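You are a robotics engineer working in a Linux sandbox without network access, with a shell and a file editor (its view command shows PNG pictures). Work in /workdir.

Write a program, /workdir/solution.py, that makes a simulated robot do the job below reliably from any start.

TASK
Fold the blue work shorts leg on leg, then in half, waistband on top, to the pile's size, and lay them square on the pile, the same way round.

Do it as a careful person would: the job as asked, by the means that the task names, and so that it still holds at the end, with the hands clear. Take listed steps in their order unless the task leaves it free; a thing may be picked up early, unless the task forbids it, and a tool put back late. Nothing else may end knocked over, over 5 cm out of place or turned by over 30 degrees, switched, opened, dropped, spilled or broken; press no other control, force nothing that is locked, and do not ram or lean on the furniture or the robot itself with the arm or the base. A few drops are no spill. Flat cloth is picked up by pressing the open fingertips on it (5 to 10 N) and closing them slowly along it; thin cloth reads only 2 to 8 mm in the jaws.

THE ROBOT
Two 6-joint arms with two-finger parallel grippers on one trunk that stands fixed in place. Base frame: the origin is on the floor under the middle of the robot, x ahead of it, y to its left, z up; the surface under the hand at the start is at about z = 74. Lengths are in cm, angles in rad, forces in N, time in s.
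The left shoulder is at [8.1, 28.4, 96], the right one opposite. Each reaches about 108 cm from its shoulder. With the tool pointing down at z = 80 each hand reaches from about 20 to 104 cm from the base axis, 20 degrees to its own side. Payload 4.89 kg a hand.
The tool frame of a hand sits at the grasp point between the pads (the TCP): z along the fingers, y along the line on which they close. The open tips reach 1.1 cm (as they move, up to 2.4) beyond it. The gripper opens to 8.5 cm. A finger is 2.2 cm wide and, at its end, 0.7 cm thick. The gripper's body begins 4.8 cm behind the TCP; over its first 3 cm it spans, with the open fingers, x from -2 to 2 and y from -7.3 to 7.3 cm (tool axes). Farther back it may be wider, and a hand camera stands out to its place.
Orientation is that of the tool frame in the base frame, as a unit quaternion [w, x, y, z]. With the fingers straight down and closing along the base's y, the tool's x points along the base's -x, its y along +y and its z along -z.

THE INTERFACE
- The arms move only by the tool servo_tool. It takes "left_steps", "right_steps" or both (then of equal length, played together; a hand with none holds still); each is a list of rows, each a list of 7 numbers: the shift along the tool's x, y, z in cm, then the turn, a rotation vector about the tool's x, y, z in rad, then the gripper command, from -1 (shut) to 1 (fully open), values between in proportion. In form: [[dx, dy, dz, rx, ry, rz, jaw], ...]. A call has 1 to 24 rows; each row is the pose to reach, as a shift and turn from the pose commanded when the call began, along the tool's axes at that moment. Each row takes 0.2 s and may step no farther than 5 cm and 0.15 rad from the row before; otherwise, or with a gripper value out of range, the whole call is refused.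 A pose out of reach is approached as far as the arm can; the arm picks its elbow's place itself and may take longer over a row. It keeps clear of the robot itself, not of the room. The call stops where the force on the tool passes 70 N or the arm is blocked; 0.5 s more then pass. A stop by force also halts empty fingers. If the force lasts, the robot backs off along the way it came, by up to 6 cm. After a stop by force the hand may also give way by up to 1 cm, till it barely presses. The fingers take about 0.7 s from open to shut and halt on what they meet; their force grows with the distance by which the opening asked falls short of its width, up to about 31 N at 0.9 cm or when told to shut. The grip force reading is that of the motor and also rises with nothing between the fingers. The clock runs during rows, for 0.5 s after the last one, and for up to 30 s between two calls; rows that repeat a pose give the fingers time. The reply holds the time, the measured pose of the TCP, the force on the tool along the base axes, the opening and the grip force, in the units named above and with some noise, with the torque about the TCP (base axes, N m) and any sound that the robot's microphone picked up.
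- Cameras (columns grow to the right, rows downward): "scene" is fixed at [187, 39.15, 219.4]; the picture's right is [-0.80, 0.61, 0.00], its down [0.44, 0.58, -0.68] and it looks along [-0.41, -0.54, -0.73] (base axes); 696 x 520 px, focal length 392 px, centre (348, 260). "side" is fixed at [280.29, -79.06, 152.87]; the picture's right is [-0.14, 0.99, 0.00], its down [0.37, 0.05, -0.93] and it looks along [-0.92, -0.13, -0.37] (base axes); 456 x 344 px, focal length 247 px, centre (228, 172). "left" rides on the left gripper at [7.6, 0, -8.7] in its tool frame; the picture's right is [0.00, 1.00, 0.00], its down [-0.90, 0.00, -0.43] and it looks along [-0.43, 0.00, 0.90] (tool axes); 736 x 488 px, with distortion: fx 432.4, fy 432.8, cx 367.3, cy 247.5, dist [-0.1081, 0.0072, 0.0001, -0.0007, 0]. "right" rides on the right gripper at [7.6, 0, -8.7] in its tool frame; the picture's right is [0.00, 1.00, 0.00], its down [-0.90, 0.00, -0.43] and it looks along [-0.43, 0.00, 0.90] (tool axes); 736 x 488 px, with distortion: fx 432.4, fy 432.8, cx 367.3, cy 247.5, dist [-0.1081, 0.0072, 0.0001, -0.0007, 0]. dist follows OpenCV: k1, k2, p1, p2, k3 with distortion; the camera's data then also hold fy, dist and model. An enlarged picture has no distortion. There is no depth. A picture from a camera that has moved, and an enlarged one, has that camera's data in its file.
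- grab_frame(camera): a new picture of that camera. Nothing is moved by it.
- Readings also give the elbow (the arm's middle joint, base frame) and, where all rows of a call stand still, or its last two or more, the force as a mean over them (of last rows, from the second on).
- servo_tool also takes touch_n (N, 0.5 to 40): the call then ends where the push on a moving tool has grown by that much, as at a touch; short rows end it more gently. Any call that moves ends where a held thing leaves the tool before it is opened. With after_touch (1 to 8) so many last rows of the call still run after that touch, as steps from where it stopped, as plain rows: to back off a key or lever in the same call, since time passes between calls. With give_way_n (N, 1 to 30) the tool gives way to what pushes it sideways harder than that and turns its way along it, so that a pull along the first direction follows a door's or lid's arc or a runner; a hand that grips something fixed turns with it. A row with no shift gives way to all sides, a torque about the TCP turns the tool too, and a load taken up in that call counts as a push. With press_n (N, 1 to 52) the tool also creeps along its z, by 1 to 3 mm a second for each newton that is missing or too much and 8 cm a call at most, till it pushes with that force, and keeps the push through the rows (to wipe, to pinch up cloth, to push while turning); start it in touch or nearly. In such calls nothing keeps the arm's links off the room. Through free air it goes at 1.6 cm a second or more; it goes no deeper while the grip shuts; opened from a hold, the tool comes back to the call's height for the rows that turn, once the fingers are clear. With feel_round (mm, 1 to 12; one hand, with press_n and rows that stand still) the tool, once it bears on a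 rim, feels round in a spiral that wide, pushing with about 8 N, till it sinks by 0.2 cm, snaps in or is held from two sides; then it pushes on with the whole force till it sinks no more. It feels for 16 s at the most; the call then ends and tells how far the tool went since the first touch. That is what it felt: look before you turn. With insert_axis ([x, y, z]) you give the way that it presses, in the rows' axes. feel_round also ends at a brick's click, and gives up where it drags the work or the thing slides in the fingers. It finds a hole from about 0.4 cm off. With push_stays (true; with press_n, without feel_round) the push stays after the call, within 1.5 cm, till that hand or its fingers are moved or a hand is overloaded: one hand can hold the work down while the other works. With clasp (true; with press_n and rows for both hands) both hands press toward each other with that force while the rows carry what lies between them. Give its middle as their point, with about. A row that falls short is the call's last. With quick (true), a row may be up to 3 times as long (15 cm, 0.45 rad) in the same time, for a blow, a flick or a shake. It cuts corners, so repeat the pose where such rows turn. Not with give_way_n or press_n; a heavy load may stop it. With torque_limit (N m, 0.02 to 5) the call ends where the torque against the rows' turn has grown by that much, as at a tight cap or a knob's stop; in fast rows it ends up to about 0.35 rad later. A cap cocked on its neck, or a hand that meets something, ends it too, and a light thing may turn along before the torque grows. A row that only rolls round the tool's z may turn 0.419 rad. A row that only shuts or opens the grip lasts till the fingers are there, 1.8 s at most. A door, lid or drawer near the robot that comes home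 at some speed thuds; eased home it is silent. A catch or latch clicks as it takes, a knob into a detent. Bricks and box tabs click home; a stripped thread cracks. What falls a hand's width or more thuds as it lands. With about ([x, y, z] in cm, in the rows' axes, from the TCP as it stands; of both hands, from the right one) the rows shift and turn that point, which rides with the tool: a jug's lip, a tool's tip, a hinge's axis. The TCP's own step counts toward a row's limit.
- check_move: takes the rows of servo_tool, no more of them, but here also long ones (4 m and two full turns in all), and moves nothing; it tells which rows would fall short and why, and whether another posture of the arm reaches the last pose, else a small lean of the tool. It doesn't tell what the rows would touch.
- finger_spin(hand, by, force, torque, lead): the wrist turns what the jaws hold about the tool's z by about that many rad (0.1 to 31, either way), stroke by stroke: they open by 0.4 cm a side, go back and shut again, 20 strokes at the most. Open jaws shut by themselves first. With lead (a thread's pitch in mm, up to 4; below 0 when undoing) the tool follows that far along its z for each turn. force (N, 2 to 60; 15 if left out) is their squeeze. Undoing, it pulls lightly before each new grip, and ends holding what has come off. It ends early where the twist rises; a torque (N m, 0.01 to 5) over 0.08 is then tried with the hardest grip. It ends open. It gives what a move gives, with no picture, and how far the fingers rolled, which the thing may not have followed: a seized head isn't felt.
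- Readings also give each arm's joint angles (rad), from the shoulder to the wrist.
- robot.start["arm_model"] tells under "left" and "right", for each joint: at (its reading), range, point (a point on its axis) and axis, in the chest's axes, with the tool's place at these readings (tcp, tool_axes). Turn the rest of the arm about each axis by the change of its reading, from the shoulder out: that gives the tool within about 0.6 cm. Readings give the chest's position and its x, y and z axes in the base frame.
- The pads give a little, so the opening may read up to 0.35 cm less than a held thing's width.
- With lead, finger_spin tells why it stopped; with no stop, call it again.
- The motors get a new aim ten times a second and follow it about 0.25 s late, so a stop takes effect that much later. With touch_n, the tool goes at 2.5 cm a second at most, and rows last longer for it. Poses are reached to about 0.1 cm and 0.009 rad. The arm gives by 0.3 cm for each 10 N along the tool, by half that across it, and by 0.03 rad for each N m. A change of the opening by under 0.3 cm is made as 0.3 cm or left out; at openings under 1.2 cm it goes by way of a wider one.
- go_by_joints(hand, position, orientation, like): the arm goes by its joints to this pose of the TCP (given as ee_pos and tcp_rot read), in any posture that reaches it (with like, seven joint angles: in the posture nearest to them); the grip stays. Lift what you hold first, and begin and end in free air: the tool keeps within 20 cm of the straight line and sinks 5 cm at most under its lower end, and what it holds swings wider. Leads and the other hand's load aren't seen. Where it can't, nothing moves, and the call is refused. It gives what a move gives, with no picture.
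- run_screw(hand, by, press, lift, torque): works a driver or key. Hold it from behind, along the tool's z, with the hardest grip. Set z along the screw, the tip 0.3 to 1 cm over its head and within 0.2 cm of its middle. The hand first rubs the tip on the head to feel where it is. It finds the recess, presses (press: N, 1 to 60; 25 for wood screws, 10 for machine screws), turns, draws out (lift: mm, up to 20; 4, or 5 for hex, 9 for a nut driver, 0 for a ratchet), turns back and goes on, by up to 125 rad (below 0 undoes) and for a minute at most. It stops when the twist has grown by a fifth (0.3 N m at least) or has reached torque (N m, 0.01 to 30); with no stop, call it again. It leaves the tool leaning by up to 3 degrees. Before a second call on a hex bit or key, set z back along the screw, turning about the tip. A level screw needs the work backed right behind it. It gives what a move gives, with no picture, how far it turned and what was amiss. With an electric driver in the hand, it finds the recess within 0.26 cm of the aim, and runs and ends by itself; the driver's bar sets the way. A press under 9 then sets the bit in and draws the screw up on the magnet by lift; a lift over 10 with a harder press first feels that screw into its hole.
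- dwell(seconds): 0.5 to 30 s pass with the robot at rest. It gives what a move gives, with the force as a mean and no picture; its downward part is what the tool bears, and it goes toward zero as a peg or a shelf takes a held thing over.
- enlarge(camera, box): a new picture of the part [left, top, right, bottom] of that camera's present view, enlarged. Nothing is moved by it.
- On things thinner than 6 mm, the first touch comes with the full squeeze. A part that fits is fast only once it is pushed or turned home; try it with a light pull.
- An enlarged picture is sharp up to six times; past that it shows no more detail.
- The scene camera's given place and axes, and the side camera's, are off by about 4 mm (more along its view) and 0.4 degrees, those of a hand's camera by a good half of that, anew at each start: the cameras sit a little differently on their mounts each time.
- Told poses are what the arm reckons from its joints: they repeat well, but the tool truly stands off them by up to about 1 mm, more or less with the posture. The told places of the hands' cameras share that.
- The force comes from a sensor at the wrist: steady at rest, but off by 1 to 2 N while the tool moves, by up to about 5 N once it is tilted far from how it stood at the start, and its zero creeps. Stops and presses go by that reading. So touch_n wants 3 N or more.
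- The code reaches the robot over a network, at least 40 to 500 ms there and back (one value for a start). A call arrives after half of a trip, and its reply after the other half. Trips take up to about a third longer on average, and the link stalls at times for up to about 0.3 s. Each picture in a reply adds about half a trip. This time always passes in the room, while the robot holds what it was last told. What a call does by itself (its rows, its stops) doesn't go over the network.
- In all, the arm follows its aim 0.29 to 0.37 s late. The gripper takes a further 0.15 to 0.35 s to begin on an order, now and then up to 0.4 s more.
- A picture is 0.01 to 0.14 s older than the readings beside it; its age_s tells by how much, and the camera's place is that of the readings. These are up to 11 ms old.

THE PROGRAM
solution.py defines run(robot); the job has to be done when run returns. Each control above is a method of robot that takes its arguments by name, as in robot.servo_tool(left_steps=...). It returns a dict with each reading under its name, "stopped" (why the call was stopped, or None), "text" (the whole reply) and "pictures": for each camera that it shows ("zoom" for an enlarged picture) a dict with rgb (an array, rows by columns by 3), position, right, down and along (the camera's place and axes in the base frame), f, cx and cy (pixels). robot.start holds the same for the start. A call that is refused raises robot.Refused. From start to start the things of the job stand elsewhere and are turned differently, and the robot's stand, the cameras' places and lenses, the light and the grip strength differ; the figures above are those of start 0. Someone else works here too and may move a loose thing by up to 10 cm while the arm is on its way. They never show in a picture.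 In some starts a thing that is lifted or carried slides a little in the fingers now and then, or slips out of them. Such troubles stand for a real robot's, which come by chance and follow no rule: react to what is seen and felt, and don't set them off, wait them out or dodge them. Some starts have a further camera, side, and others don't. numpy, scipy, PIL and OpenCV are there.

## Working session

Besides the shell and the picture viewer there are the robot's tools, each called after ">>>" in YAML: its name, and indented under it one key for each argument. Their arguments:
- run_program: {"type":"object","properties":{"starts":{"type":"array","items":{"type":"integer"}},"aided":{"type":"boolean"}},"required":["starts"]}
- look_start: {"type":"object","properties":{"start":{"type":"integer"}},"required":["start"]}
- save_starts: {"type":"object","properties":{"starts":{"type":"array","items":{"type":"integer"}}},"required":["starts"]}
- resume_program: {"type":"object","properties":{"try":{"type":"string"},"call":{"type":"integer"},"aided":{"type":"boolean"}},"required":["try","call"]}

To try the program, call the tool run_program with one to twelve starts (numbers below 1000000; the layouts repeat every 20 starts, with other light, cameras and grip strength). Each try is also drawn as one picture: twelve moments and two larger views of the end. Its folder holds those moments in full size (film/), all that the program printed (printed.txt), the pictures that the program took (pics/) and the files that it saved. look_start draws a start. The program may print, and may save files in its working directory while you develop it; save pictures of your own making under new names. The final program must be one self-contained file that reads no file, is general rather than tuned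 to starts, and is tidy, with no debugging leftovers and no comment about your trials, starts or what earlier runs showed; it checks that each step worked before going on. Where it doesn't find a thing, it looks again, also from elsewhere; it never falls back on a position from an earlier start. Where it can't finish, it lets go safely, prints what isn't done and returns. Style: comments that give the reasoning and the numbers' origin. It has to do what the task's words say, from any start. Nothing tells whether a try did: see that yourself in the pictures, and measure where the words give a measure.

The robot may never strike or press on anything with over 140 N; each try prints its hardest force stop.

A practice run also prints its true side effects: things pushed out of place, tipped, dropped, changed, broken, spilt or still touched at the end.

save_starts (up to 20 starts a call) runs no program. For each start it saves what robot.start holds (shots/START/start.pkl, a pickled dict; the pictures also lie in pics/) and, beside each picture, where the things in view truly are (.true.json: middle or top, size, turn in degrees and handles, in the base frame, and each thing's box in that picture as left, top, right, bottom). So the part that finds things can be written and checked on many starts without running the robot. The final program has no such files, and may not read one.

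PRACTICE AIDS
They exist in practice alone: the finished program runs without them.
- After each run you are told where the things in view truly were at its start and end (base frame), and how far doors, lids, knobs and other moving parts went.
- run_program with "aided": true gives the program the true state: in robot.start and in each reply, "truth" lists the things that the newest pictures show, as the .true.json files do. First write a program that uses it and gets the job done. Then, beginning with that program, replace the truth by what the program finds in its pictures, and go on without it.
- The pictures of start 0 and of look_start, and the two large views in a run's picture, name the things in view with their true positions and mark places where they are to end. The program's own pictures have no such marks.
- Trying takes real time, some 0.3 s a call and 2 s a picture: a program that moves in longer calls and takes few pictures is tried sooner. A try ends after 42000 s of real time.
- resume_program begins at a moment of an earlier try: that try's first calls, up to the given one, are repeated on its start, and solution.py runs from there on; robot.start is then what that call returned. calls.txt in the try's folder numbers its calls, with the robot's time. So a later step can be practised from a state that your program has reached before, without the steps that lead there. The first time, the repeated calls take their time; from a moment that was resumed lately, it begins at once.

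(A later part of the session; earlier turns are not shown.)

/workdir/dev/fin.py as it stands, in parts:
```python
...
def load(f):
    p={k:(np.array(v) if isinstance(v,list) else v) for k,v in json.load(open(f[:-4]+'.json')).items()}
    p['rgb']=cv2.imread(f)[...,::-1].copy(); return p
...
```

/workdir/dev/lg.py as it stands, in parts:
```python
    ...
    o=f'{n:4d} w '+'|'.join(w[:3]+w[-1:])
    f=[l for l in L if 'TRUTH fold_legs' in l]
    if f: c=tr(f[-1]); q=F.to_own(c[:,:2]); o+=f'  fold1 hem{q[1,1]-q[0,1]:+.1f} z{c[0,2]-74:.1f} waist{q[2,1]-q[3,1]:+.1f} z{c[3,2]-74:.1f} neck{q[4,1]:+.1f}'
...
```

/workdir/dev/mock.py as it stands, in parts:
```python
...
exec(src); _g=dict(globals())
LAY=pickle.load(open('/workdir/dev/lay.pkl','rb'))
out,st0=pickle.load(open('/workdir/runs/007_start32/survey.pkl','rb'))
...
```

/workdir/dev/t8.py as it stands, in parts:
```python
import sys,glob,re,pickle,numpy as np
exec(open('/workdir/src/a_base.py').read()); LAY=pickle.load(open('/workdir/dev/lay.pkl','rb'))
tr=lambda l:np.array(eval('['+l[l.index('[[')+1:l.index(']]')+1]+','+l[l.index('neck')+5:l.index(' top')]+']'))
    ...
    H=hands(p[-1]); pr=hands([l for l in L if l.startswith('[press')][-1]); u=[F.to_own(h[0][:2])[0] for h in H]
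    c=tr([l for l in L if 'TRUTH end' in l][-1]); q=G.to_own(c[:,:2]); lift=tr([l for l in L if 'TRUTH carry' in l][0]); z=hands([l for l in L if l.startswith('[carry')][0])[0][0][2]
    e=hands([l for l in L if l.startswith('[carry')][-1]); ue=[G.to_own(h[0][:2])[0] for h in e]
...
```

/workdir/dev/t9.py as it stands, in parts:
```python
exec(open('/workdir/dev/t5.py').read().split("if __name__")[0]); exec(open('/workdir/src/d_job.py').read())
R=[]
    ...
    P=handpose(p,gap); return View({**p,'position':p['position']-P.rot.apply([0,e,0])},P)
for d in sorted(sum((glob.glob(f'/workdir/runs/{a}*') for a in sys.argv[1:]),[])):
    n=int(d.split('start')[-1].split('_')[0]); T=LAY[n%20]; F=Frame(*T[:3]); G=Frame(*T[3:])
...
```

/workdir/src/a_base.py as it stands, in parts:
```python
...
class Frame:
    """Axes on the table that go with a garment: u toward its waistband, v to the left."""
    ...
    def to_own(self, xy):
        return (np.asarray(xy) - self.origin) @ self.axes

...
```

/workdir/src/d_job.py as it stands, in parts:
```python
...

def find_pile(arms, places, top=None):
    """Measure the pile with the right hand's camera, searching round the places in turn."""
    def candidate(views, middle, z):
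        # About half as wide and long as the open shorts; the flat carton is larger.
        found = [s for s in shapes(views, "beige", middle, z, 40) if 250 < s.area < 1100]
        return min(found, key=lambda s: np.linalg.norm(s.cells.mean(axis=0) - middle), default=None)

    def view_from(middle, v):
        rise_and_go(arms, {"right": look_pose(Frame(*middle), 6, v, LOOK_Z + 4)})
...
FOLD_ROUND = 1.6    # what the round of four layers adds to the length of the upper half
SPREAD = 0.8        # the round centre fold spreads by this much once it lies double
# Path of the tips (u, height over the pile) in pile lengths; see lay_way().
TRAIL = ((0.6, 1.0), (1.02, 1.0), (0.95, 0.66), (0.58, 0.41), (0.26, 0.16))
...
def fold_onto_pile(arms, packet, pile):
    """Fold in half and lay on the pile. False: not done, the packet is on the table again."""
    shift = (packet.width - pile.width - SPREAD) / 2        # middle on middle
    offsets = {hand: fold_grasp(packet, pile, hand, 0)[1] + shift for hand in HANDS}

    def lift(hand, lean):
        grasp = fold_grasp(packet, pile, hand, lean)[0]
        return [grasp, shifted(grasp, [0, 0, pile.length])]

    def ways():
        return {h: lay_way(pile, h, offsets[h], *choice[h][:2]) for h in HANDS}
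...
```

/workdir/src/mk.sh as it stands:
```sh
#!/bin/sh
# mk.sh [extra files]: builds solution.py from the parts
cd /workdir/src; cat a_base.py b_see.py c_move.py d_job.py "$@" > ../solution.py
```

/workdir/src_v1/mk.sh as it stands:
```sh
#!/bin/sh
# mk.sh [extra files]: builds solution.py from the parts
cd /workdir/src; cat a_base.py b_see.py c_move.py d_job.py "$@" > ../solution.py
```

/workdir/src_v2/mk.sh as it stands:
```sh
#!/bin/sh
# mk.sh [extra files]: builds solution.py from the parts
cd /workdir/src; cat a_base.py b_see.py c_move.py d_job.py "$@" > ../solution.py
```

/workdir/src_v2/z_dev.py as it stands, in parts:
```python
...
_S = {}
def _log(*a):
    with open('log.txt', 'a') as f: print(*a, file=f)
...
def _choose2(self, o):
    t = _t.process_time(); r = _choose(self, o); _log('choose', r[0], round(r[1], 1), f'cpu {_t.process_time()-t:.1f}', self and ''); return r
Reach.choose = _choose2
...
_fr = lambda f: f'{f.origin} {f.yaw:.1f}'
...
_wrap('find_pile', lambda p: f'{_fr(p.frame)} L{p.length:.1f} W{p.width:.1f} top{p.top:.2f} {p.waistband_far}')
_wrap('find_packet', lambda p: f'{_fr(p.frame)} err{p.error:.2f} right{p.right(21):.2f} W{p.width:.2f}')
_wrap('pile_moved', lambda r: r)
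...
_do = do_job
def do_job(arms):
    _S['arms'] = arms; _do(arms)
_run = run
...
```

>>> run_program:
  starts: [81,92,96,99,86,80]
  aided: true

```text
start 81: the program crashed; ended at 0 s after 0 calls; force stops 0; side effects: none; picture: runs/014_start81/film.png
truly, at the start (base frame, cm): blue work shorts middle [48.8, 0.0, 74.3], its own corners (two of the hem, then the upper outer ends) [[25.0, 31.7, 74.7], [25.0, -31.7, 74.7], [73.0, -19.8, 74.7], [72.9, 19.5, 75.1]], the middle of its top edge [73.0, 0.0, 74.2], 100% lying open; folded beige shorts middle [38.6, -53.0, 76.4], turned -89.0 degrees; folded black shorts middle [37.8, -53.2, 74.8], turned -91.0 degrees; spares box leaflet middle [68.9, -60.0, 87.3], turned 90.0 degrees; spares box right side middle [84.9, -32.8, 74.1], turned to 0.0 degrees (shut 90.0, open 0.0); spares box right front ear middle [84.9, -21.1, 74.1], turned to -0.0 degrees (shut 90.0, open 0.0); spares box right back ear middle [85.0, -44.4, 74.1], turned to 0.0 degrees (shut 90.0, open 0.0)
truly, at the end (base frame, cm): blue work shorts middle [48.8, 0.0, 74.3], its own corners (two of the hem, then the upper outer ends) [[25.0, 31.7, 74.7], [25.0, -31.7, 74.7], [73.0, -19.8, 74.7], [72.9, 19.5, 75.1]], the middle of its top edge [73.0, 0.0, 74.2], 100% lying open; folded beige shorts middle [38.6, -53.0, 76.4], turned -89.0 degrees; folded black shorts middle [37.8, -53.2, 74.8], turned -91.0 degrees; spares box leaflet middle [68.9, -60.0, 87.3], turned 90.0 degrees; spares box right side middle [84.9, -32.8, 74.1], turned to 0.0 degrees (shut 90.0, open 0.0); spares box right front ear middle [84.9, -21.1, 74.1], turned to -0.0 degrees (shut 90.0, open 0.0); spares box right back ear middle [85.0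, -44.4, 74.1], turned to 0.0 degrees (shut 90.0, open 0.0)
truly, parts that move: spares box right side turns from 90 (shut) to 0 (open) degrees: 0 at the start, 0 to 0 on the way, 0 at the end; spares box right front ear turns from 90 (shut) to 0 (open) degrees: -0 at the start, -0 to -0 on the way, -0 at the end; spares box right back ear turns from 90 (shut) to 0 (open) degrees: 0 at the start, 0 to 0 on the way, 0 at the end
Traceback (most recent call last):
  File "solution.py", line 1076, in run
    variant(robot); _run(robot)
                    ~~~~^^^^^^^
  File "solution.py", line 1008, in run
    do_job(arms, to_do)
    ~~~~~~^^^^^^^^^^^^^
TypeError: do_job() takes 1 positional argument but 2 were given

start 92: the program crashed; ended at 0 s after 0 calls; force stops 0; side effects: none; picture: runs/014_start92/film.png
truly, at the start (base frame, cm): blue work shorts middle [48.8, 0.0, 74.3], its own corners (two of the hem, then the upper outer ends) [[25.0, 31.7, 74.7], [25.0, -31.7, 74.7], [73.0, -19.8, 74.7], [72.9, 19.5, 75.1]], the middle of its top edge [73.0, 0.0, 74.2], 100% lying open; spares box right front ear middle [84.9, -21.1, 74.1], turned to -0.0 degrees (shut 90.0, open 0.0); spares box right side middle [84.9, -32.8, 74.1], turned to 0.0 degrees (shut 90.0, open 0.0); folded beige shorts middle [39.3, -52.0, 76.4], turned -87.0 degrees; folded black shorts middle [38.6, -52.0, 74.8], turned -89.0 degrees; spares box leaflet middle [68.9, -60.0, 87.3], turned 90.0 degrees; spares box right back ear middle [85.0, -44.4, 74.1], turned to 0.0 degrees (shut 90.0, open 0.0)
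truly, at the end (base frame, cm): blue work shorts middle [48.8, 0.0, 74.3], its own corners (two of the hem, then the upper outer ends) [[25.0, 31.7, 74.7], [25.0, -31.7, 74.7], [73.0, -19.8, 74.7], [72.9, 19.5, 75.1]], the middle of its top edge [73.0, 0.0, 74.2], 100% lying open; spares box right front ear middle [84.9, -21.1, 74.1], turned to -0.0 degrees (shut 90.0, open 0.0); spares box right side middle [84.9, -32.8, 74.1], turned to 0.0 degrees (shut 90.0, open 0.0); folded beige shorts middle [39.3, -52.0, 76.4], turned -87.0 degrees; folded black shorts middle [38.6, -52.0, 74.8], turned -89.0 degrees; spares box leaflet middle [68.9, -60.0, 87.3], turned 90.0 degrees; spares box right back ear middle [85.0, -44.4, 74.1], turned to 0.0 degrees (shut 90.0, open 0.0)
truly, parts that move: spares box right front ear turns from 90 (shut) to 0 (open) degrees: -0 at the start, -0 to -0 on the way, -0 at the end; spares box right side turns from 90 (shut) to 0 (open) degrees: 0 at the start, 0 to 0 on the way, 0 at the end; spares box right back ear turns from 90 (shut) to 0 (open) degrees: 0 at the start, 0 to 0 on the way, 0 at the end
Traceback (most recent call last):
  File "solution.py", line 1076, in run
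    variant(robot); _run(robot)
                    ~~~~^^^^^^^
  File "solution.py", line 1008, in run
    do_job(arms, to_do)
    ~~~~~~^^^^^^^^^^^^^
TypeError: do_job() takes 1 positional argument but 2 were given

start 96: the program crashed; ended at 0 s after 0 calls; force stops 0; side effects: none; picture: runs/014_start96/film.png
truly, at the start (base frame, cm): blue work shorts middle [48.8, 0.0, 74.3], its own corners (two of the hem, then the upper outer ends) [[25.0, 31.7, 74.7], [25.0, -31.7, 74.7], [73.0, -19.8, 74.7], [72.9, 19.5, 75.1]], the middle of its top edge [73.0, 0.0, 74.2], 100% lying open; folded beige shorts middle [41.1, -58.5, 76.4], turned -87.0 degrees; folded black shorts middle [40.3, -58.6, 74.8], turned -90.0 degrees; spares box leaflet middle [68.9, -60.0, 87.3], turned 90.0 degrees; spares box right side middle [84.9, -32.8, 74.1], turned to 0.0 degrees (shut 90.0, open 0.0); spares box right front ear middle [84.9, -21.1, 74.1], turned to -0.0 degrees (shut 90.0, open 0.0); orange packet middle [94.5, 2.5, 75.2], turned -176.0 degrees
truly, at the end (base frame, cm): blue work shorts middle [48.8, 0.0, 74.3], its own corners (two of the hem, then the upper outer ends) [[25.0, 31.7, 74.7], [25.0, -31.7, 74.7], [73.0, -19.8, 74.7], [72.9, 19.5, 75.1]], the middle of its top edge [73.0, 0.0, 74.2], 100% lying open; folded beige shorts middle [41.1, -58.5, 76.4], turned -87.0 degrees; folded black shorts middle [40.3, -58.6, 74.8], turned -90.0 degrees; spares box leaflet middle [68.9, -60.0, 87.3], turned 90.0 degrees; spares box right side middle [84.9, -32.8, 74.1], turned to 0.0 degrees (shut 90.0, open 0.0); spares box right front ear middle [84.9, -21.1, 74.1], turned to -0.0 degrees (shut 90.0, open 0.0); orange packet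 middle [94.5, 2.5, 75.2], turned -176.0 degrees
truly, parts that move: spares box right side turns from 90 (shut) to 0 (open) degrees: 0 at the start, 0 to 0 on the way, 0 at the end; spares box right front ear turns from 90 (shut) to 0 (open) degrees: -0 at the start, -0 to -0 on the way, -0 at the end
Traceback (most recent call last):
  File "solution.py", line 1076, in run
    variant(robot); _run(robot)
                    ~~~~^^^^^^^
  File "solution.py", line 1008, in run
    do_job(arms, to_do)
    ~~~~~~^^^^^^^^^^^^^
TypeError: do_job() takes 1 positional argument but 2 were given

start 99: the program crashed; ended at 0 s after 0 calls; force stops 0; side effects: none; picture: runs/014_start99/film.png
truly, at the start (base frame, cm): blue work shorts middle [48.8, 0.0, 74.3], its own corners (two of the hem, then the upper outer ends) [[25.0, 31.7, 74.7], [25.0, -31.7, 74.7], [73.0, -19.8, 74.7], [72.9, 19.5, 75.1]], the middle of its top edge [73.0, 0.0, 74.2], 100% lying open; folded beige shorts middle [40.5, -52.3, 76.4], turned -85.0 degrees; spares box right front ear middle [84.9, -21.1, 74.1], turned to -0.0 degrees (shut 90.0, open 0.0); folded black shorts middle [39.8, -52.2, 74.8], turned -88.0 degrees; spares box right side middle [84.9, -32.8, 74.1], turned to 0.0 degrees (shut 90.0, open 0.0); orange packet middle [94.5, 2.5, 75.2], turned -176.0 degrees; spares box leaflet middle [68.9, -60.0, 87.3], turned 90.0 degrees
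truly, at the end (base frame, cm): blue work shorts middle [48.8, 0.0, 74.3], its own corners (two of the hem, then the upper outer ends) [[25.0, 31.7, 74.7], [25.0, -31.7, 74.7], [73.0, -19.8, 74.7], [72.9, 19.5, 75.1]], the middle of its top edge [73.0, 0.0, 74.2], 100% lying open; folded beige shorts middle [40.5, -52.3, 76.4], turned -85.0 degrees; spares box right front ear middle [84.9, -21.1, 74.1], turned to -0.0 degrees (shut 90.0, open 0.0); folded black shorts middle [39.8, -52.2, 74.8], turned -88.0 degrees; spares box right side middle [84.9, -32.8, 74.1], turned to 0.0 degrees (shut 90.0, open 0.0); orange packet middle [94.5, 2.5, 75.2], turned -176.0 degrees; spares box leaflet middle [68.9, -60.0, 87.3], turned 90.0 degrees
truly, parts that move: spares box right front ear turns from 90 (shut) to 0 (open) degrees: -0 at the start, -0 to -0 on the way, -0 at the end; spares box right side turns from 90 (shut) to 0 (open) degrees: 0 at the start, 0 to 0 on the way, 0 at the end
Traceback (most recent call last):
  File "solution.py", line 1076, in run
    variant(robot); _run(robot)
                    ~~~~^^^^^^^
  File "solution.py", line 1008, in run
    do_job(arms, to_do)
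    ~~~~~~^^^^^^^^^^^^^
TypeError: do_job() takes 1 positional argument but 2 were given

start 86: the program crashed; ended at 0 s after 0 calls; force stops 0; side effects: none; picture: runs/014_start86/film.png
truly, at the start (base frame, cm): blue work shorts middle [51.8, 16.7, 74.3], its own corners (two of the hem, then the upper outer ends) [[26.0, 46.8, 74.6], [30.1, -16.5, 74.6], [77.2, -1.5, 74.7], [74.6, 37.7, 75.1]], the middle of its top edge [75.9, 18.3, 74.2], 100% lying open; spares box right front ear middle [84.9, -11.1, 74.1], turned to -0.0 degrees (shut 90.0, open 0.0); spares box right side middle [84.9, -22.8, 74.1], turned to 0.0 degrees (shut 90.0, open 0.0); spares box right back ear middle [85.0, -34.4, 74.1], turned to 0.0 degrees (shut 90.0, open 0.0); spares box leaflet middle [68.9, -50.0, 87.3], turned 90.0 degrees; spares box front wall middle [96.0, -11.3, 74.1], turned to -0.0 degrees (shut 90.0, open 0.0); spares box wall top middle [96.0, -8.5, 74.1], turned to -0.0 degrees (shut 90.0, open 0.0)
truly, at the end (base frame, cm): blue work shorts middle [51.8, 16.7, 74.3], its own corners (two of the hem, then the upper outer ends) [[26.0, 46.8, 74.6], [30.1, -16.5, 74.6], [77.2, -1.5, 74.7], [74.6, 37.7, 75.1]], the middle of its top edge [75.9, 18.3, 74.2], 100% lying open; spares box right front ear middle [84.9, -11.1, 74.1], turned to -0.0 degrees (shut 90.0, open 0.0); spares box right side middle [84.9, -22.8, 74.1], turned to 0.0 degrees (shut 90.0, open 0.0); spares box right back ear middle [85.0, -34.4, 74.1], turned to 0.0 degrees (shut 90.0, open 0.0); spares box leaflet middle [68.9, -50.0, 87.3], turned 90.0 degrees; spares box front wall middle [96.0, -11.3, 74.1], turned to -0.0 degrees (shut 90.0, open 0.0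); spares box wall top middle [96.0, -8.5, 74.1], turned to -0.0 degrees (shut 90.0, open 0.0)
truly, parts that move: spares box right front ear turns from 90 (shut) to 0 (open) degrees: -0 at the start, -0 to -0 on the way, -0 at the end; spares box right side turns from 90 (shut) to 0 (open) degrees: 0 at the start, 0 to 0 on the way, 0 at the end; spares box right back ear turns from 90 (shut) to 0 (open) degrees: 0 at the start, 0 to 0 on the way, 0 at the end; spares box front wall turns from 90 (shut) to 0 (open) degrees: -0 at the start, -0 to -0 on the way, -0 at the end; spares box wall top turns from 90 (shut) to 0 (open) degrees: -0 at the start, -0 to -0 on the way, -0 at the end
Traceback (most recent call last):
  File "solution.py", line 1076, in run
    variant(robot); _run(robot)
                    ~~~~^^^^^^^
  File "solution.py", line 1008, in run
    do_job(arms, to_do)
    ~~~~~~^^^^^^^^^^^^^
TypeError: do_job() takes 1 positional argument but 2 were given

start 80: the program crashed; ended at 0 s after 0 calls; force stops 0; side effects: none; picture: runs/014_start80/film.png
truly, at the start (base frame, cm): blue work shorts middle [54.1, 15.9, 74.3], its own corners (two of the hem, then the upper outer ends) [[30.6, 47.8, 74.6], [30.1, -15.6, 74.6], [78.1, -4.1, 74.7], [78.3, 35.2, 75.1]], the middle of its top edge [78.3, 15.7, 74.2], 100% lying open; folded beige shorts middle [46.8, -44.9, 76.4], turned -91.0 degrees; spares box right front ear middle [89.9, -11.1, 74.1], turned to -0.0 degrees (shut 90.0, open 0.0); folded black shorts middle [45.9, -44.9, 74.8], turned -94.0 degrees
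truly, at the end (base frame, cm): blue work shorts middle [54.1, 15.9, 74.3], its own corners (two of the hem, then the upper outer ends) [[30.6, 47.8, 74.6], [30.1, -15.6, 74.6], [78.1, -4.1, 74.7], [78.3, 35.2, 75.1]], the middle of its top edge [78.3, 15.7, 74.2], 100% lying open; folded beige shorts middle [46.8, -44.9, 76.4], turned -91.0 degrees; spares box right front ear middle [89.9, -11.1, 74.1], turned to -0.0 degrees (shut 90.0, open 0.0); folded black shorts middle [45.9, -44.9, 74.8], turned -94.0 degrees
truly, parts that move: spares box right front ear turns from 90 (shut) to 0 (open) degrees: -0 at the start, -0 to -0 on the way, -0 at the end
Traceback (most recent call last):
  File "solution.py", line 1076, in run
    variant(robot); _run(robot)
                    ~~~~^^^^^^^
  File "solution.py", line 1008, in run
    do_job(arms, to_do)
    ~~~~~~^^^^^^^^^^^^^
TypeError: do_job() takes 1 positional argument but 2 were given
```

```bash
cd /workdir; python3 - <<'E'
s=open('src/z_dev.py').read()
s=s.replace("def do_job(arms):\n    _S['arms'] = arms; _do(arms)","def do_job(arms, *a):\n    _S['arms'] = arms; _do(arms, *a)")
s=s.replace("_log('choose', r[0], round","_log('choose', {h: v if isinstance(v, tuple) else 'pat' for h, v in r[0].items()}, round")
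s=s.replace("f'{_fr(p.frame)} err{p.error:.2f}","f'{_fr(p.frame)} L{p.length:.2f} err{p.error:.2f}")
open('src/z_dev.py','w').write(s)
E
rm -rf runs/014_*; src/mk.sh z_dev.py; python3 -m pyflakes solution.py 2>&1 | head
```

```text
python3.13: No module named pyflakes
```

>>> run_program:
  starts: [81,92,96,99,80]
  aided: true

```text
start 81: the program ran to its end; ended at 113 s after 68 calls; force stops 0; side effects: none; picture: runs/015_start81/film.png
truly, at the start (base frame, cm): blue work shorts middle [48.8, 0.0, 74.3], its own corners (two of the hem, then the upper outer ends) [[25.0, 31.7, 74.7], [25.0, -31.7, 74.7], [73.0, -19.8, 74.7], [72.9, 19.5, 75.1]], the middle of its top edge [73.0, 0.0, 74.2], 100% lying open; folded beige shorts middle [38.6, -53.0, 76.4], turned -89.0 degrees; folded black shorts middle [37.8, -53.2, 74.8], turned -91.0 degrees; spares box leaflet middle [68.9, -60.0, 87.3], turned 90.0 degrees; spares box right side middle [84.9, -32.8, 74.1], turned to 0.0 degrees (shut 90.0, open 0.0); spares box right front ear middle [84.9, -21.1, 74.1], turned to -0.0 degrees (shut 90.0, open 0.0); spares box right back ear middle [85.0, -44.4, 74.1], turned to 0.0 degrees (shut 90.0, open 0.0)
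truly, at the end (base frame, cm): blue work shorts middle [37.6, -50.5, 78.1], its own corners (two of the hem, then the upper outer ends) [[45.9, -67.7, 76.9], [47.9, -66.8, 77.6], [52.1, -55.3, 77.4], [52.0, -56.2, 78.8]], the middle of its top edge [51.5, -36.9, 79.0], 31% lying open; folded beige shorts middle [38.6, -53.0, 76.4], turned -89.0 degrees
truly, parts that move: spares box right side turns from 90 (shut) to 0 (open) degrees: 0 at the start, 0 to 0 on the way, 0 at the end; spares box right front ear turns from 90 (shut) to 0 (open) degrees: -0 at the start, -0 to -0 on the way, -0 at the end; spares box right back ear turns from 90 (shut) to 0 (open) degrees: 0 at the start, 0 to 0 on the way, 0 at the end; spares box front wall turns from 90 (shut) to 0 (open) degrees: -0 at the start, -0 to -0 on the way, -0 at the end; spares box wall top turns from 90 (shut) to 0 (open) degrees: -0 at the start, -0 to -0 on the way, -0 at the end; spares box inner wall turns from 90 (shut) to 0 (open) degrees: 0 at the start, 0 to 0 on the way, 0 at the end; spares box back wall turns from 90 (shut) to 0 (open) degrees: -0 at the start, -0 to -0 on the way, -0 at the end; spares box right lid wing turns from 90 (shut) to 0 (open) degrees: 0 at the start, 0 to 0 on the way, 0 at the end
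Done: the shorts lie folded on the pile (edges, cm outward: near +0.2, far +0.1, left +0.7, right -0.3).

start 92: the program ran to its end; ended at 107 s after 66 calls; force stops 0; side effects: none; picture: runs/015_start92/film.png
truly, at the start (base frame, cm): blue work shorts middle [48.8, 0.0, 74.3], its own corners (two of the hem, then the upper outer ends) [[25.0, 31.7, 74.7], [25.0, -31.7, 74.7], [73.0, -19.8, 74.7], [72.9, 19.5, 75.1]], the middle of its top edge [73.0, 0.0, 74.2], 100% lying open; spares box right front ear middle [84.9, -21.1, 74.1], turned to -0.0 degrees (shut 90.0, open 0.0); spares box right side middle [84.9, -32.8, 74.1], turned to 0.0 degrees (shut 90.0, open 0.0); folded beige shorts middle [39.3, -52.0, 76.4], turned -87.0 degrees; folded black shorts middle [38.6, -52.0, 74.8], turned -89.0 degrees; spares box leaflet middle [68.9, -60.0, 87.3], turned 90.0 degrees; spares box right back ear middle [85.0, -44.4, 74.1], turned to 0.0 degrees (shut 90.0, open 0.0)
truly, at the end (base frame, cm): blue work shorts middle [38.4, -49.9, 78.1], its own corners (two of the hem, then the upper outer ends) [[46.9, -67.6, 76.1], [49.4, -66.5, 76.7], [52.9, -53.4, 77.5], [52.1, -54.6, 78.9]], the middle of its top edge [50.9, -35.4, 79.3], 31% lying open; folded beige shorts middle [39.3, -52.0, 76.4], turned -87.0 degrees
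truly, parts that move: spares box right front ear turns from 90 (shut) to 0 (open) degrees: -0 at the start, -0 to -0 on the way, -0 at the end; spares box right side turns from 90 (shut) to 0 (open) degrees: 0 at the start, 0 to 0 on the way, 0 at the end; spares box right back ear turns from 90 (shut) to 0 (open) degrees: 0 at the start, 0 to 0 on the way, 0 at the end; spares box front wall turns from 90 (shut) to 0 (open) degrees: -0 at the start, -0 to -0 on the way, -0 at the end; spares box inner wall turns from 90 (shut) to 0 (open) degrees: 0 at the start, 0 to 0 on the way, 0 at the end; spares box back wall turns from 90 (shut) to 0 (open) degrees: -0 at the start, -0 to -0 on the way, -0 at the end; spares box right lid wing turns from 90 (shut) to 0 (open) degrees: 0 at the start, 0 to 0 on the way, 0 at the end; spares box left front ear turns from 90 (shut) to 0 (open) degrees: -0 at the start, -0 to -0 on the way, -0 at the end
Done: the shorts lie folded on the pile (edges, cm outward: near +0.2, far -0.4, left +0.8, right +0.4).

start 96: the program ran to its end; ended at 117 s after 66 calls; force stops 0; side effects: none; picture: runs/015_start96/film.png
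truly, at the start (base frame, cm): blue work shorts middle [48.8, 0.0, 74.3], its own corners (two of the hem, then the upper outer ends) [[25.0, 31.7, 74.7], [25.0, -31.7, 74.7], [73.0, -19.8, 74.7], [72.9, 19.5, 75.1]], the middle of its top edge [73.0, 0.0, 74.2], 100% lying open; folded beige shorts middle [41.1, -58.5, 76.4], turned -87.0 degrees; folded black shorts middle [40.3, -58.6, 74.8], turned -90.0 degrees; spares box leaflet middle [68.9, -60.0, 87.3], turned 90.0 degrees; spares box right side middle [84.9, -32.8, 74.1], turned to 0.0 degrees (shut 90.0, open 0.0); spares box right front ear middle [84.9, -21.1, 74.1], turned to -0.0 degrees (shut 90.0, open 0.0); orange packet middle [94.5, 2.5, 75.2], turned -176.0 degrees
truly, at the end (base frame, cm): blue work shorts middle [40.2, -56.3, 78.1], its own corners (two of the hem, then the upper outer ends) [[49.1, -73.0, 76.1], [51.1, -72.6, 77.2], [54.9, -60.0, 77.4], [54.0, -61.6, 78.8]], the middle of its top edge [52.8, -42.2, 79.4], 31% lying open; folded beige shorts middle [41.0, -58.5, 76.4], turned -87.0 degrees; spares box right front ear middle [84.9, -21.1, 74.1], turned to -0.0 degrees (shut 90.0, open 0.0); spares box leaflet middle [68.9, -60.0, 87.3], turned 90.0 degrees
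truly, parts that move: spares box right side turns from 90 (shut) to 0 (open) degrees: 0 at the start, 0 to 0 on the way, 0 at the end; spares box right front ear turns from 90 (shut) to 0 (open) degrees: -0 at the start, -0 to -0 on the way, -0 at the end; spares box right back ear turns from 90 (shut) to 0 (open) degrees: 0 at the start, 0 to 0 on the way, 0 at the end; spares box front wall turns from 90 (shut) to 0 (open) degrees: -0 at the start, -0 to -0 on the way, -0 at the end; spares box wall top turns from 90 (shut) to 0 (open) degrees: -0 at the start, -0 to -0 on the way, -0 at the end; spares box inner wall turns from 90 (shut) to 0 (open) degrees: 0 at the start, 0 to 0 on the way, 0 at the end; spares box back wall turns from 90 (shut) to 0 (open) degrees: -0 at the start, -0 to -0 on the way, -0 at the end; spares box right lid wing turns from 90 (shut) to 0 (open) degrees: 0 at the start, 0 to 0 on the way, 0 at the end
Done: the shorts lie folded on the pile (edges, cm outward: near +0.1, far +0.1, left +0.7, right -0.4).

start 99: the program ran to its end; ended at 131 s after 66 calls; force stops 0; side effects: none; picture: runs/015_start99/film.png
truly, at the start (base frame, cm): blue work shorts middle [48.8, 0.0, 74.3], its own corners (two of the hem, then the upper outer ends) [[25.0, 31.7, 74.7], [25.0, -31.7, 74.7], [73.0, -19.8, 74.7], [72.9, 19.5, 75.1]], the middle of its top edge [73.0, 0.0, 74.2], 100% lying open; folded beige shorts middle [40.5, -52.3, 76.4], turned -85.0 degrees; spares box right front ear middle [84.9, -21.1, 74.1], turned to -0.0 degrees (shut 90.0, open 0.0); folded black shorts middle [39.8, -52.2, 74.8], turned -88.0 degrees; spares box right side middle [84.9, -32.8, 74.1], turned to 0.0 degrees (shut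 90.0, open 0.0); orange packet middle [94.5, 2.5, 75.2], turned -176.0 degrees; spares box leaflet middle [68.9, -60.0, 87.3], turned 90.0 degrees
truly, at the end (base frame, cm): blue work shorts middle [39.2, -50.1, 78.1], its own corners (two of the hem, then the upper outer ends) [[48.9, -66.1, 76.7], [50.5, -65.5, 76.9], [53.0, -54.2, 77.4], [53.8, -54.7, 79.0]], the middle of its top edge [51.5, -35.6, 78.2], 30% lying open; folded beige shorts middle [40.5, -52.3, 76.4], turned -85.0 degrees
truly, parts that move: spares box right front ear turns from 90 (shut) to 0 (open) degrees: -0 at the start, -0 to -0 on the way, -0 at the end; spares box right side turns from 90 (shut) to 0 (open) degrees: 0 at the start, 0 to 0 on the way, 0 at the end; spares box right back ear turns from 90 (shut) to 0 (open) degrees: 0 at the start, 0 to 0 on the way, 0 at the end; spares box front wall turns from 90 (shut) to 0 (open) degrees: -0 at the start, -0 to -0 on the way, -0 at the end; spares box wall top turns from 90 (shut) to 0 (open) degrees: -0 at the start, -0 to -0 on the way, -0 at the end; spares box inner wall turns from 90 (shut) to 0 (open) degrees: 0 at the start, 0 to 0 on the way, 0 at the end; spares box back wall turns from 90 (shut) to 0 (open) degrees: -0 at the start, -0 to -0 on the way, -0 at the end; spares box right lid wing turns from 90 (shut) to 0 (open) degrees: 0 at the start, 0 to 0 on the way, 0 at the end
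Done: the shorts lie folded on the pile (edges, cm outward: near +0.2, far -0.3, left +0.2, right -0.7).

start 80: the program ran to its end; ended at 112 s after 65 calls; force stops 0; side effects: none; picture: runs/015_start80/film.png
truly, at the start (base frame, cm): blue work shorts middle [54.1, 15.9, 74.3], its own corners (two of the hem, then the upper outer ends) [[30.6, 47.8, 74.6], [30.1, -15.6, 74.6], [78.1, -4.1, 74.7], [78.3, 35.2, 75.1]], the middle of its top edge [78.3, 15.7, 74.2], 100% lying open; folded beige shorts middle [46.8, -44.9, 76.4], turned -91.0 degrees; spares box right front ear middle [89.9, -11.1, 74.1], turned to -0.0 degrees (shut 90.0, open 0.0); folded black shorts middle [45.9, -44.9, 74.8], turned -94.0 degrees
truly, at the end (base frame, cm): blue work shorts middle [45.6, -42.0, 78.1], its own corners (two of the hem, then the upper outer ends) [[52.5, -60.4, 77.2], [55.5, -58.9, 76.7], [60.1, -46.5, 77.5], [60.2, -47.0, 78.9]], the middle of its top edge [59.3, -28.0, 79.0], 32% lying open; folded beige shorts middle [46.8, -44.9, 76.4], turned -91.0 degrees
truly, parts that move: spares box right front ear turns from 90 (shut) to 0 (open) degrees: -0 at the start, -0 to -0 on the way, -0 at the end; spares box right side turns from 90 (shut) to 0 (open) degrees: 0 at the start, 0 to 0 on the way, 0 at the end; spares box inner wall turns from 90 (shut) to 0 (open) degrees: 0 at the start, 0 to 0 on the way, 0 at the end; spares box wall top turns from 90 (shut) to 0 (open) degrees: -0 at the start, -0 to -0 on the way, -0 at the end; spares box front wall turns from 90 (shut) to 0 (open) degrees: -0 at the start, -0 to -0 on the way, -0 at the end; spares box right back ear turns from 90 (shut) to 0 (open) degrees: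 0 at the start, 0 to 0 on the way, 0 at the end; spares box left front ear turns from 90 (shut) to 0 (open) degrees: -0 at the start, -0 to -0 on the way, -0 at the end; spares box back wall turns from 90 (shut) to 0 (open) degrees: -0 at the start, -0 to -0 on the way, -0 at the end
Done: the shorts lie folded on the pile (edges, cm outward: near +0.5, far +0.3, left +1.7, right +0.2).
```

```bash
cd /workdir; python3 dev/lg.py 015 | cut -c1-300; python3 dev/fin.py 015; grep -h -E "pat_corners|find_packet" runs/015_*/log.txt | cut -c1-260
```

```text
  80 w 0.71 0.44|0.65 0.44|6.04 6.0|0.68 0.71  fold1 hem+0.5 z2.1 waist+0.3 z1.5 neck-1.0  end neck(12.2,17.1) hemv -15.4 waist u13.3,13.4 z0.3,1.7 top2.6 0,20 50,25,4 choose{'left':'pat','right':'pat'}2.5cpu0.1 77.09
  81 w 0.68 0.68|0.59 0.59|6.04 6.04|0.65 0.8  fold1 hem-0.2 z2.0 waist+0.0 z1.6 neck-0.8  end neck(13.2,15.9) hemv -14.8 waist u13.5,13.3 z0.2,1.6 top2.9 0,20 40,-20,0 choose{'left':'pat','right':'pat'}0.9cpu0.1 77.10
  92 w 0.68 0.6|0.6 0.44|6.0 6.04|0.64 0.72  fold1 hem-0.2 z2.0 waist+0.2 z1.7 neck-0.8  end neck(12.5,16.0) hemv -16.0 waist u13.5,12.6 z0.3,1.7 top3.3 0,20 40,-20,0 choose{'left':'pat','right':'pat'}0.9cpu0.2 77.13
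  96 w 0.53 0.48|0.48 0.43|6.04 6.0|0.65 0.76  fold1 hem-0.3 z2.0 waist+0.5 z1.8 neck-0.8  end neck(12.5,15.7) hemv -14.9 waist u13.7,12.7 z0.2,1.6 top3.1 0,20 40,-20,0 choose{'left':'pat','right':'pat'}2.5cpu0.2 77.16
  99 w 0.66 0.45|0.63 0.38|6.05 5.98|0.66 0.66  fold1 hem-0.2 z1.9 waist+0.3 z1.7 neck-0.8  end neck(12.4,15.7) hemv -14.5 waist u12.3,13.0 z0.2,1.8 top3.1 0,20 40,-20,0 choose{'left':'pat','right':'pat'}0.6cpu0.1 77.13
015_start80 out near 0.5 far -0.7 left 1.4 right -0.7 size 27.6 x 32.3
015_start81 out near -0.2 far -0.5 left -0.2 right -1.0 size 27.1 x 30.5
015_start92 out near -0.3 far -0.5 left 0.5 right -0.4 size 27.0 x 31.8
015_start96 out near -0.3 far -0.1 left 0.3 right -1.0 size 27.5 x 31.0
015_start99 out near -0.0 far -0.7 left 0.1 right -1.8 size 27.0 x 30.0
find_packet [30.46 15.03] -0.8 L47.13 err0.72 right-27.26 W31.44
[pat_corners] t=100.5  off=0.1 | [34.14, -31.04, 84.93] F=[-0.6, -2.5, -1.2] w=0.0 | [33.54, -55.26, 84.91] F=[-0.8, 0.6, 0.1] w=0.0
[pat_corners] t=103.2  off=0.3 | [34.14, -31.13, 80.52] F=[-0.3, -2.3, 5.2] w=0.0 | [33.53, -55.28, 80.19] F=[-1.6, 0.8, 1.0] w=0.0
[pat_corners] t=104.7  off=0.3 | [34.09, -31.11, 84.59] F=[-0.6, -2.5, -1.8] w=0.0 | [33.58, -55.18, 84.86] F=[-1.0, 0.6, -0.6] w=0.0
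find_packet [25.31 -1.13] -0.4 L47.14 err0.87 right-27.11 W30.99
[pat_corners] t=101.6  off=0.1 | [28.32, -39.87, 84.69] F=[0.7, -1.0, 1.3] w=0.0 | [26.15, -63.92, 84.84] F=[-2.1, -0.4, 1.8] w=0.0
[pat_corners] t=104.2  off=0.3 | [28.4, -39.94, 80.28] F=[-1.4, -1.9, 7.2] w=0.0 | [26.13, -63.89, 80.28] F=[-1.5, 0.0, 3.9] w=0.0
[pat_corners] t=105.8  off=0.3 | [28.37, -39.86, 84.38] F=[0.0, -1.0, 1.1] w=0.0 | [26.24, -63.88, 84.85] F=[-1.8, -0.6, 0.8] w=0.0
find_packet [25.54 -1.12] -0.1 L47.50 err0.80 right-27.18 W30.81
[pat_corners] t=95.8  off=0.1 | [28.72, -39.26, 84.7] F=[-2.6, 0.1, 1.4] w=0.0 | [27.38, -63.41, 84.93] F=[1.5, -2.6, 0.5] w=0.0
[pat_corners] t=98.5  off=0.3 | [28.69, -39.32, 80.33] F=[-3.4, 0.5, 8.6] w=0.0 | [27.48, -63.5, 80.27] F=[1.6, -2.4, 2.0] w=0.0
[pat_corners] t=100.0  off=0.3 | [28.68, -39.29, 84.39] F=[-2.6, -0.5, 1.0] w=0.0 | [27.48, -63.34, 84.88] F=[1.9, -2.5, 0.0] w=0.0
find_packet [25.26 -1.14] 0.1 L47.85 err0.86 right-27.42 W30.76
[pat_corners] t=104.7  off=0.2 | [30.45, -46.44, 84.85] F=[2.1, -0.3, -0.4] w=0.0 | [30.34, -69.27, 85.28] F=[-0.9, 0.0, -0.4] w=0.0
[pat_corners] t=107.5  off=0.3 | [30.46, -46.45, 80.41] F=[0.2, -0.8, 5.8] w=0.0 | [30.19, -69.46, 80.56] F=[-1.5, -0.4, 1.1] w=0.0
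[pat_corners] t=109.1  off=0.3 | [30.51, -46.43, 84.52] F=[1.5, -0.3, -0.7] w=0.0 | [30.3, -69.44, 85.33] F=[-0.9, -0.8, -0.7] w=0.0
find_packet [25.02 -1.41] 0.4 L47.31 err0.85 right-26.94 W30.30
[pat_corners] t=117.7  off=0.1 | [29.34, -40.05, 84.67] F=[-1.0, -4.6, 1.3] w=0.0 | [28.59, -63.95, 84.89] F=[0.2, 0.2, 0.3] w=0.0
[pat_corners] t=120.7  off=0.3 | [29.22, -40.0, 80.3] F=[-2.9, -5.2, 8.3] w=0.0 | [28.57, -63.95, 80.38] F=[0.3, 0.4, 2.4] w=0.0
[pat_corners] t=122.5  off=0.3 | [29.32, -40.07, 84.43] F=[-1.5, -4.7, 1.2] w=0.0 | [28.56, -63.97, 84.78] F=[0.8, 0.3, -0.1] w=0.0
```

View /workdir/dev/a.png

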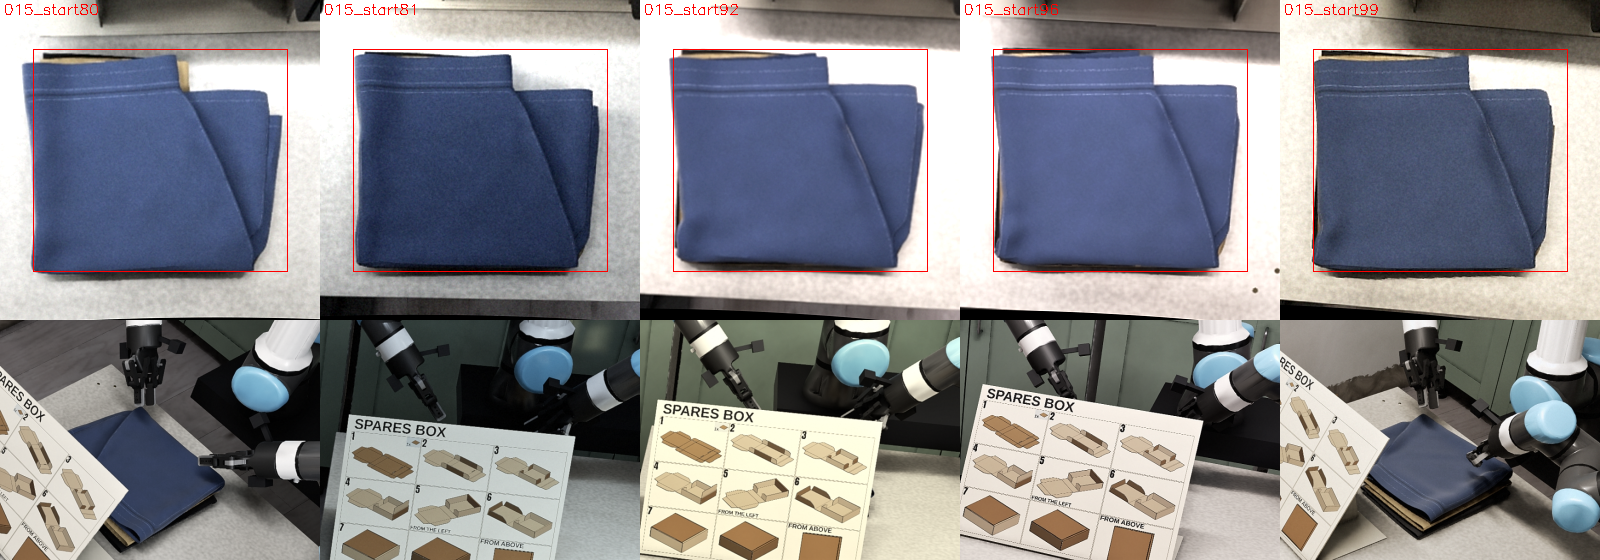

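```bash
cd /workdir; cat > dev/tr.py <<'E'
# per try: neck / hem / waist corners in the pile's true frame through the lay, and the hands
import sys,glob,re,pickle,numpy as np
exec(open('/workdir/src/a_base.py').read()); LAY=pickle.load(open('/workdir/dev/lay.pkl','rb'))
for d in sorted(sum((glob.glob(f'/workdir/runs/{a}*') for a in sys.argv[1:]),[])):
    n=int(d.split('start')[-1].split('_')[0]); T=LAY[n%20]; F=Frame(*T[:3]); G=Frame(*T[3:]); L=open(d+'/log.txt').read().split('\n')
    tr=lambda l:np.array(eval('['+l[l.index('[[')+1:l.index(']]')+1]+','+l[l.index('neck')+5:l.index(' top')]+']'))
    C=[tr(l) for l in L if 'TRUTH carry' in l]; E=[tr(l) for l in L if 'TRUTH fold_onto' in l or 'TRUTH end' in l]
    H=[np.array([eval(x) for x in re.findall(r'\| (\[[^\]]*\])',l)]) for l in L if l.startswith('[carry')]
    pk=[l for l in L if l.startswith('find_packet')][-1]; pl=[l for l in L if l.startswith('find_pile')][-1]
    pky=float(pk.split(']')[1].split()[0])-T[2]; ply=float(pl.split(']')[1].split()[0])-T[5]
    f1=F.to_own(tr([l for l in L if 'TRUTH fold_legs' in l][-1])[:,:2])
    h0=F.to_own(H[0][:,:2]); h=G.to_own(H[-1][:,:2])
    print(f'{n:3d} pkyaw{pky:+.1f} plyaw{ply:+.1f} grasp u{h0[0,0]:.1f},{h0[1,0]:.1f} | neck-hand v: flat{f1[4,1]-h0[0,1]:.1f} hang{G.to_own(C[-2][4,:2])[1]-G.to_own(H[-2][0,:2])[1]:.1f} dz{H[-2][0,2]-H[-2][1,2]:+.1f} | neck v', [round(G.to_own(c[4,:2])[1],1).item() for c in C[-2:]+E],'hem v',[round(G.to_own(c[:2,:2])[:,1].min(),1).item() for c in C[-2:]+E[-1:]],f'hand v{h[0,1]:.1f},{h[1,1]:.1f} u{h[0,0]:.1f},{h[1,0]:.1f}', [l for l in L if l.startswith('choose')][1].split('(')[1].split(')')[0])
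E
python3 dev/tr.py 011 015
```

```text
 48 pkyaw+0.1 plyaw-0.6 grasp u21.8,21.9 | neck-hand v: flat3.9 hang2.9 dz+0.0 | neck v [15.0, 16.0, 15.8, 15.8] hem v [-13.9, -14.9, -15.0] hand v12.3,-8.8 u-9.4,-11.5 40, -20, 0
 60 pkyaw+0.4 plyaw-0.5 grasp u21.9,22.0 | neck-hand v: flat3.6 hang3.1 dz-0.2 | neck v [15.2, 15.9, 15.8, 15.8] hem v [-13.5, -15.0, -15.0] hand v12.3,-10.0 u-11.3,-11.5 50, 25, 4
 61 pkyaw+0.7 plyaw+0.0 grasp u20.8,21.1 | neck-hand v: flat3.7 hang1.6 dz+0.1 | neck v [13.7, 15.8, 16.0, 16.0] hem v [-14.1, -14.4, -14.4] hand v12.2,-9.2 u-10.0,-12.1 40, -20, 0
 63 pkyaw+0.0 plyaw-0.6 grasp u21.9,22.0 | neck-hand v: flat4.0 hang2.8 dz+0.0 | neck v [14.3, 15.6, 15.5, 15.5] hem v [-14.4, -15.2, -15.2] hand v11.8,-9.3 u-10.4,-11.4 40, 10, 0
 71 pkyaw+0.0 plyaw-0.8 grasp u21.1,21.2 | neck-hand v: flat3.3 hang3.1 dz-0.1 | neck v [16.1, 15.9, 16.1, 16.1] hem v [-15.1, -15.3, -15.3] hand v13.1,-8.7 u-10.0,-11.7 50, -5, 4
 72 pkyaw+0.9 plyaw+0.3 grasp u21.7,22.0 | neck-hand v: flat3.9 hang2.6 dz+0.0 | neck v [14.9, 16.3, 15.0, 15.0] hem v [-13.7, -14.6, -15.4] hand v12.1,-9.1 u-9.3,-11.2 40, -20, 0
 73 pkyaw-0.1 plyaw-0.5 grasp u20.9,20.9 | neck-hand v: flat3.7 hang1.2 dz+0.0 | neck v [13.3, 14.4, 15.0, 15.0] hem v [-15.2, -14.9, -14.9] hand v12.3,-9.0 u-9.7,-11.7 40, -20, 4
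 75 pkyaw+0.2 plyaw+0.2 grasp u21.3,21.4 | neck-hand v: flat3.5 hang3.3 dz-0.1 | neck v [15.7, 16.8, 16.8, 16.8] hem v [-14.6, -16.0, -16.1] hand v12.5,-9.6 u-11.5,-11.6 50, 25, 4
 77 pkyaw+0.1 plyaw-0.3 grasp u21.5,21.6 | neck-hand v: flat3.2 hang3.0 dz-0.1 | neck v [15.5, 16.4, 16.2, 16.2] hem v [-13.8, -14.4, -14.4] hand v12.5,-9.5 u-10.2,-11.7 50, -5, 0
 79 pkyaw+0.6 plyaw-0.7 grasp u21.7,21.9 | neck-hand v: flat4.1 hang3.0 dz-0.0 | neck v [14.7, 16.2, 16.3, 16.3] hem v [-14.4, -14.8, -14.8] hand v11.9,-8.9 u-9.3,-11.4 40, -20, 0
 80 pkyaw-0.4 plyaw-0.2 grasp u21.9,21.7 | neck-hand v: flat3.5 hang3.4 dz-0.1 | neck v [15.8, 16.9, 17.1, 17.1] hem v [-13.5, -15.4, -15.4] hand v12.6,-9.1 u-11.8,-11.8 50, 25, 4
 81 pkyaw-0.4 plyaw-0.1 grasp u22.2,22.1 | neck-hand v: flat4.0 hang3.3 dz+0.0 | neck v [15.1, 15.9, 15.8, 15.9] hem v [-14.4, -14.6, -14.8] hand v11.8,-9.3 u-9.4,-11.4 40, -20, 0
 92 pkyaw-0.1 plyaw+0.0 grasp u22.5,22.4 | neck-hand v: flat3.9 hang2.1 dz+0.0 | neck v [14.0, 15.8, 16.0, 16.0] hem v [-15.0, -16.0, -16.0] hand v11.8,-9.4 u-9.3,-11.3 40, -20, 0
 96 pkyaw+0.1 plyaw-0.4 grasp u22.3,22.4 | neck-hand v: flat3.9 hang1.6 dz+0.1 | neck v [13.2, 15.5, 15.7, 15.7] hem v [-14.9, -14.9, -14.9] hand v11.8,-9.5 u-9.3,-11.5 40, -20, 0
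 99 pkyaw+0.4 plyaw-0.6 grasp u21.8,21.9 | neck-hand v: flat4.0 hang2.2 dz-0.0 | neck v [13.7, 15.6, 15.7, 15.7] hem v [-14.9, -14.5, -14.5] hand v11.7,-9.0 u-9.5,-11.7 40, -20, 0
```

```bash
cd /workdir; python3 - <<'E'
def sub(path, old, new):
    s=open(path).read(); assert s.count(old)==1,(path,s.count(old),old); open(path,'w').write(s.replace(old,new))
D='src/d_job.py'
sub(D,"SPREAD = 0.8        # the round centre fold spreads by this much once it lies double\n",
      "SPREAD = 0.8        # the upper half rolls toward its round centre fold by about its thickness\n")
sub(D,"shift = (packet.width - pile.width - SPREAD) / 2        # middle on middle","shift = (packet.width - pile.width) / 2 - SPREAD        # middle on middle")
E
src/mk.sh; awk 'length>100{print FILENAME": "FNR": "length}' solution.py; sed -n '/^# -* finding things/,/^class Packet/p' solution.py | head -5; cat src/mk.sh; python3 - <<'E'
import ast,re
src=open('/workdir/solution.py').read(); t=ast.parse(src)
names=[n.name for n in ast.walk(t) if isinstance(n,(ast.FunctionDef,ast.ClassDef))]+[x.id for n in t.body if isinstance(n,ast.Assign) for tg in n.targets for x in ast.walk(tg) if isinstance(x,ast.Name)]+[a.asname or a.name for n in t.body if isinstance(n,(ast.Import,ast.ImportFrom)) for a in n.names]
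print([n for n in names if len(re.findall(r'\b'+n+r'\b',src))<2])
print(re.findall(r'.*(?:\bopen\(|truth|trial run|start \d).*',src))
E
```

```text
solution.py: 202: 101
solution.py: 348: 103
solution.py: 518: 101
solution.py: 851: 103
solution.py: 943: 102
# ---------------------------------------------------------------- finding things

LOOK_Z = TABLE + 42     # a hand camera sees 50 x 70 cm from here, over all that stands about


#!/bin/sh
# mk.sh [extra files]: builds solution.py from the parts
cd /workdir/src; cat a_base.py b_see.py c_move.py d_job.py "$@" > ../solution.py
[]
[]
```

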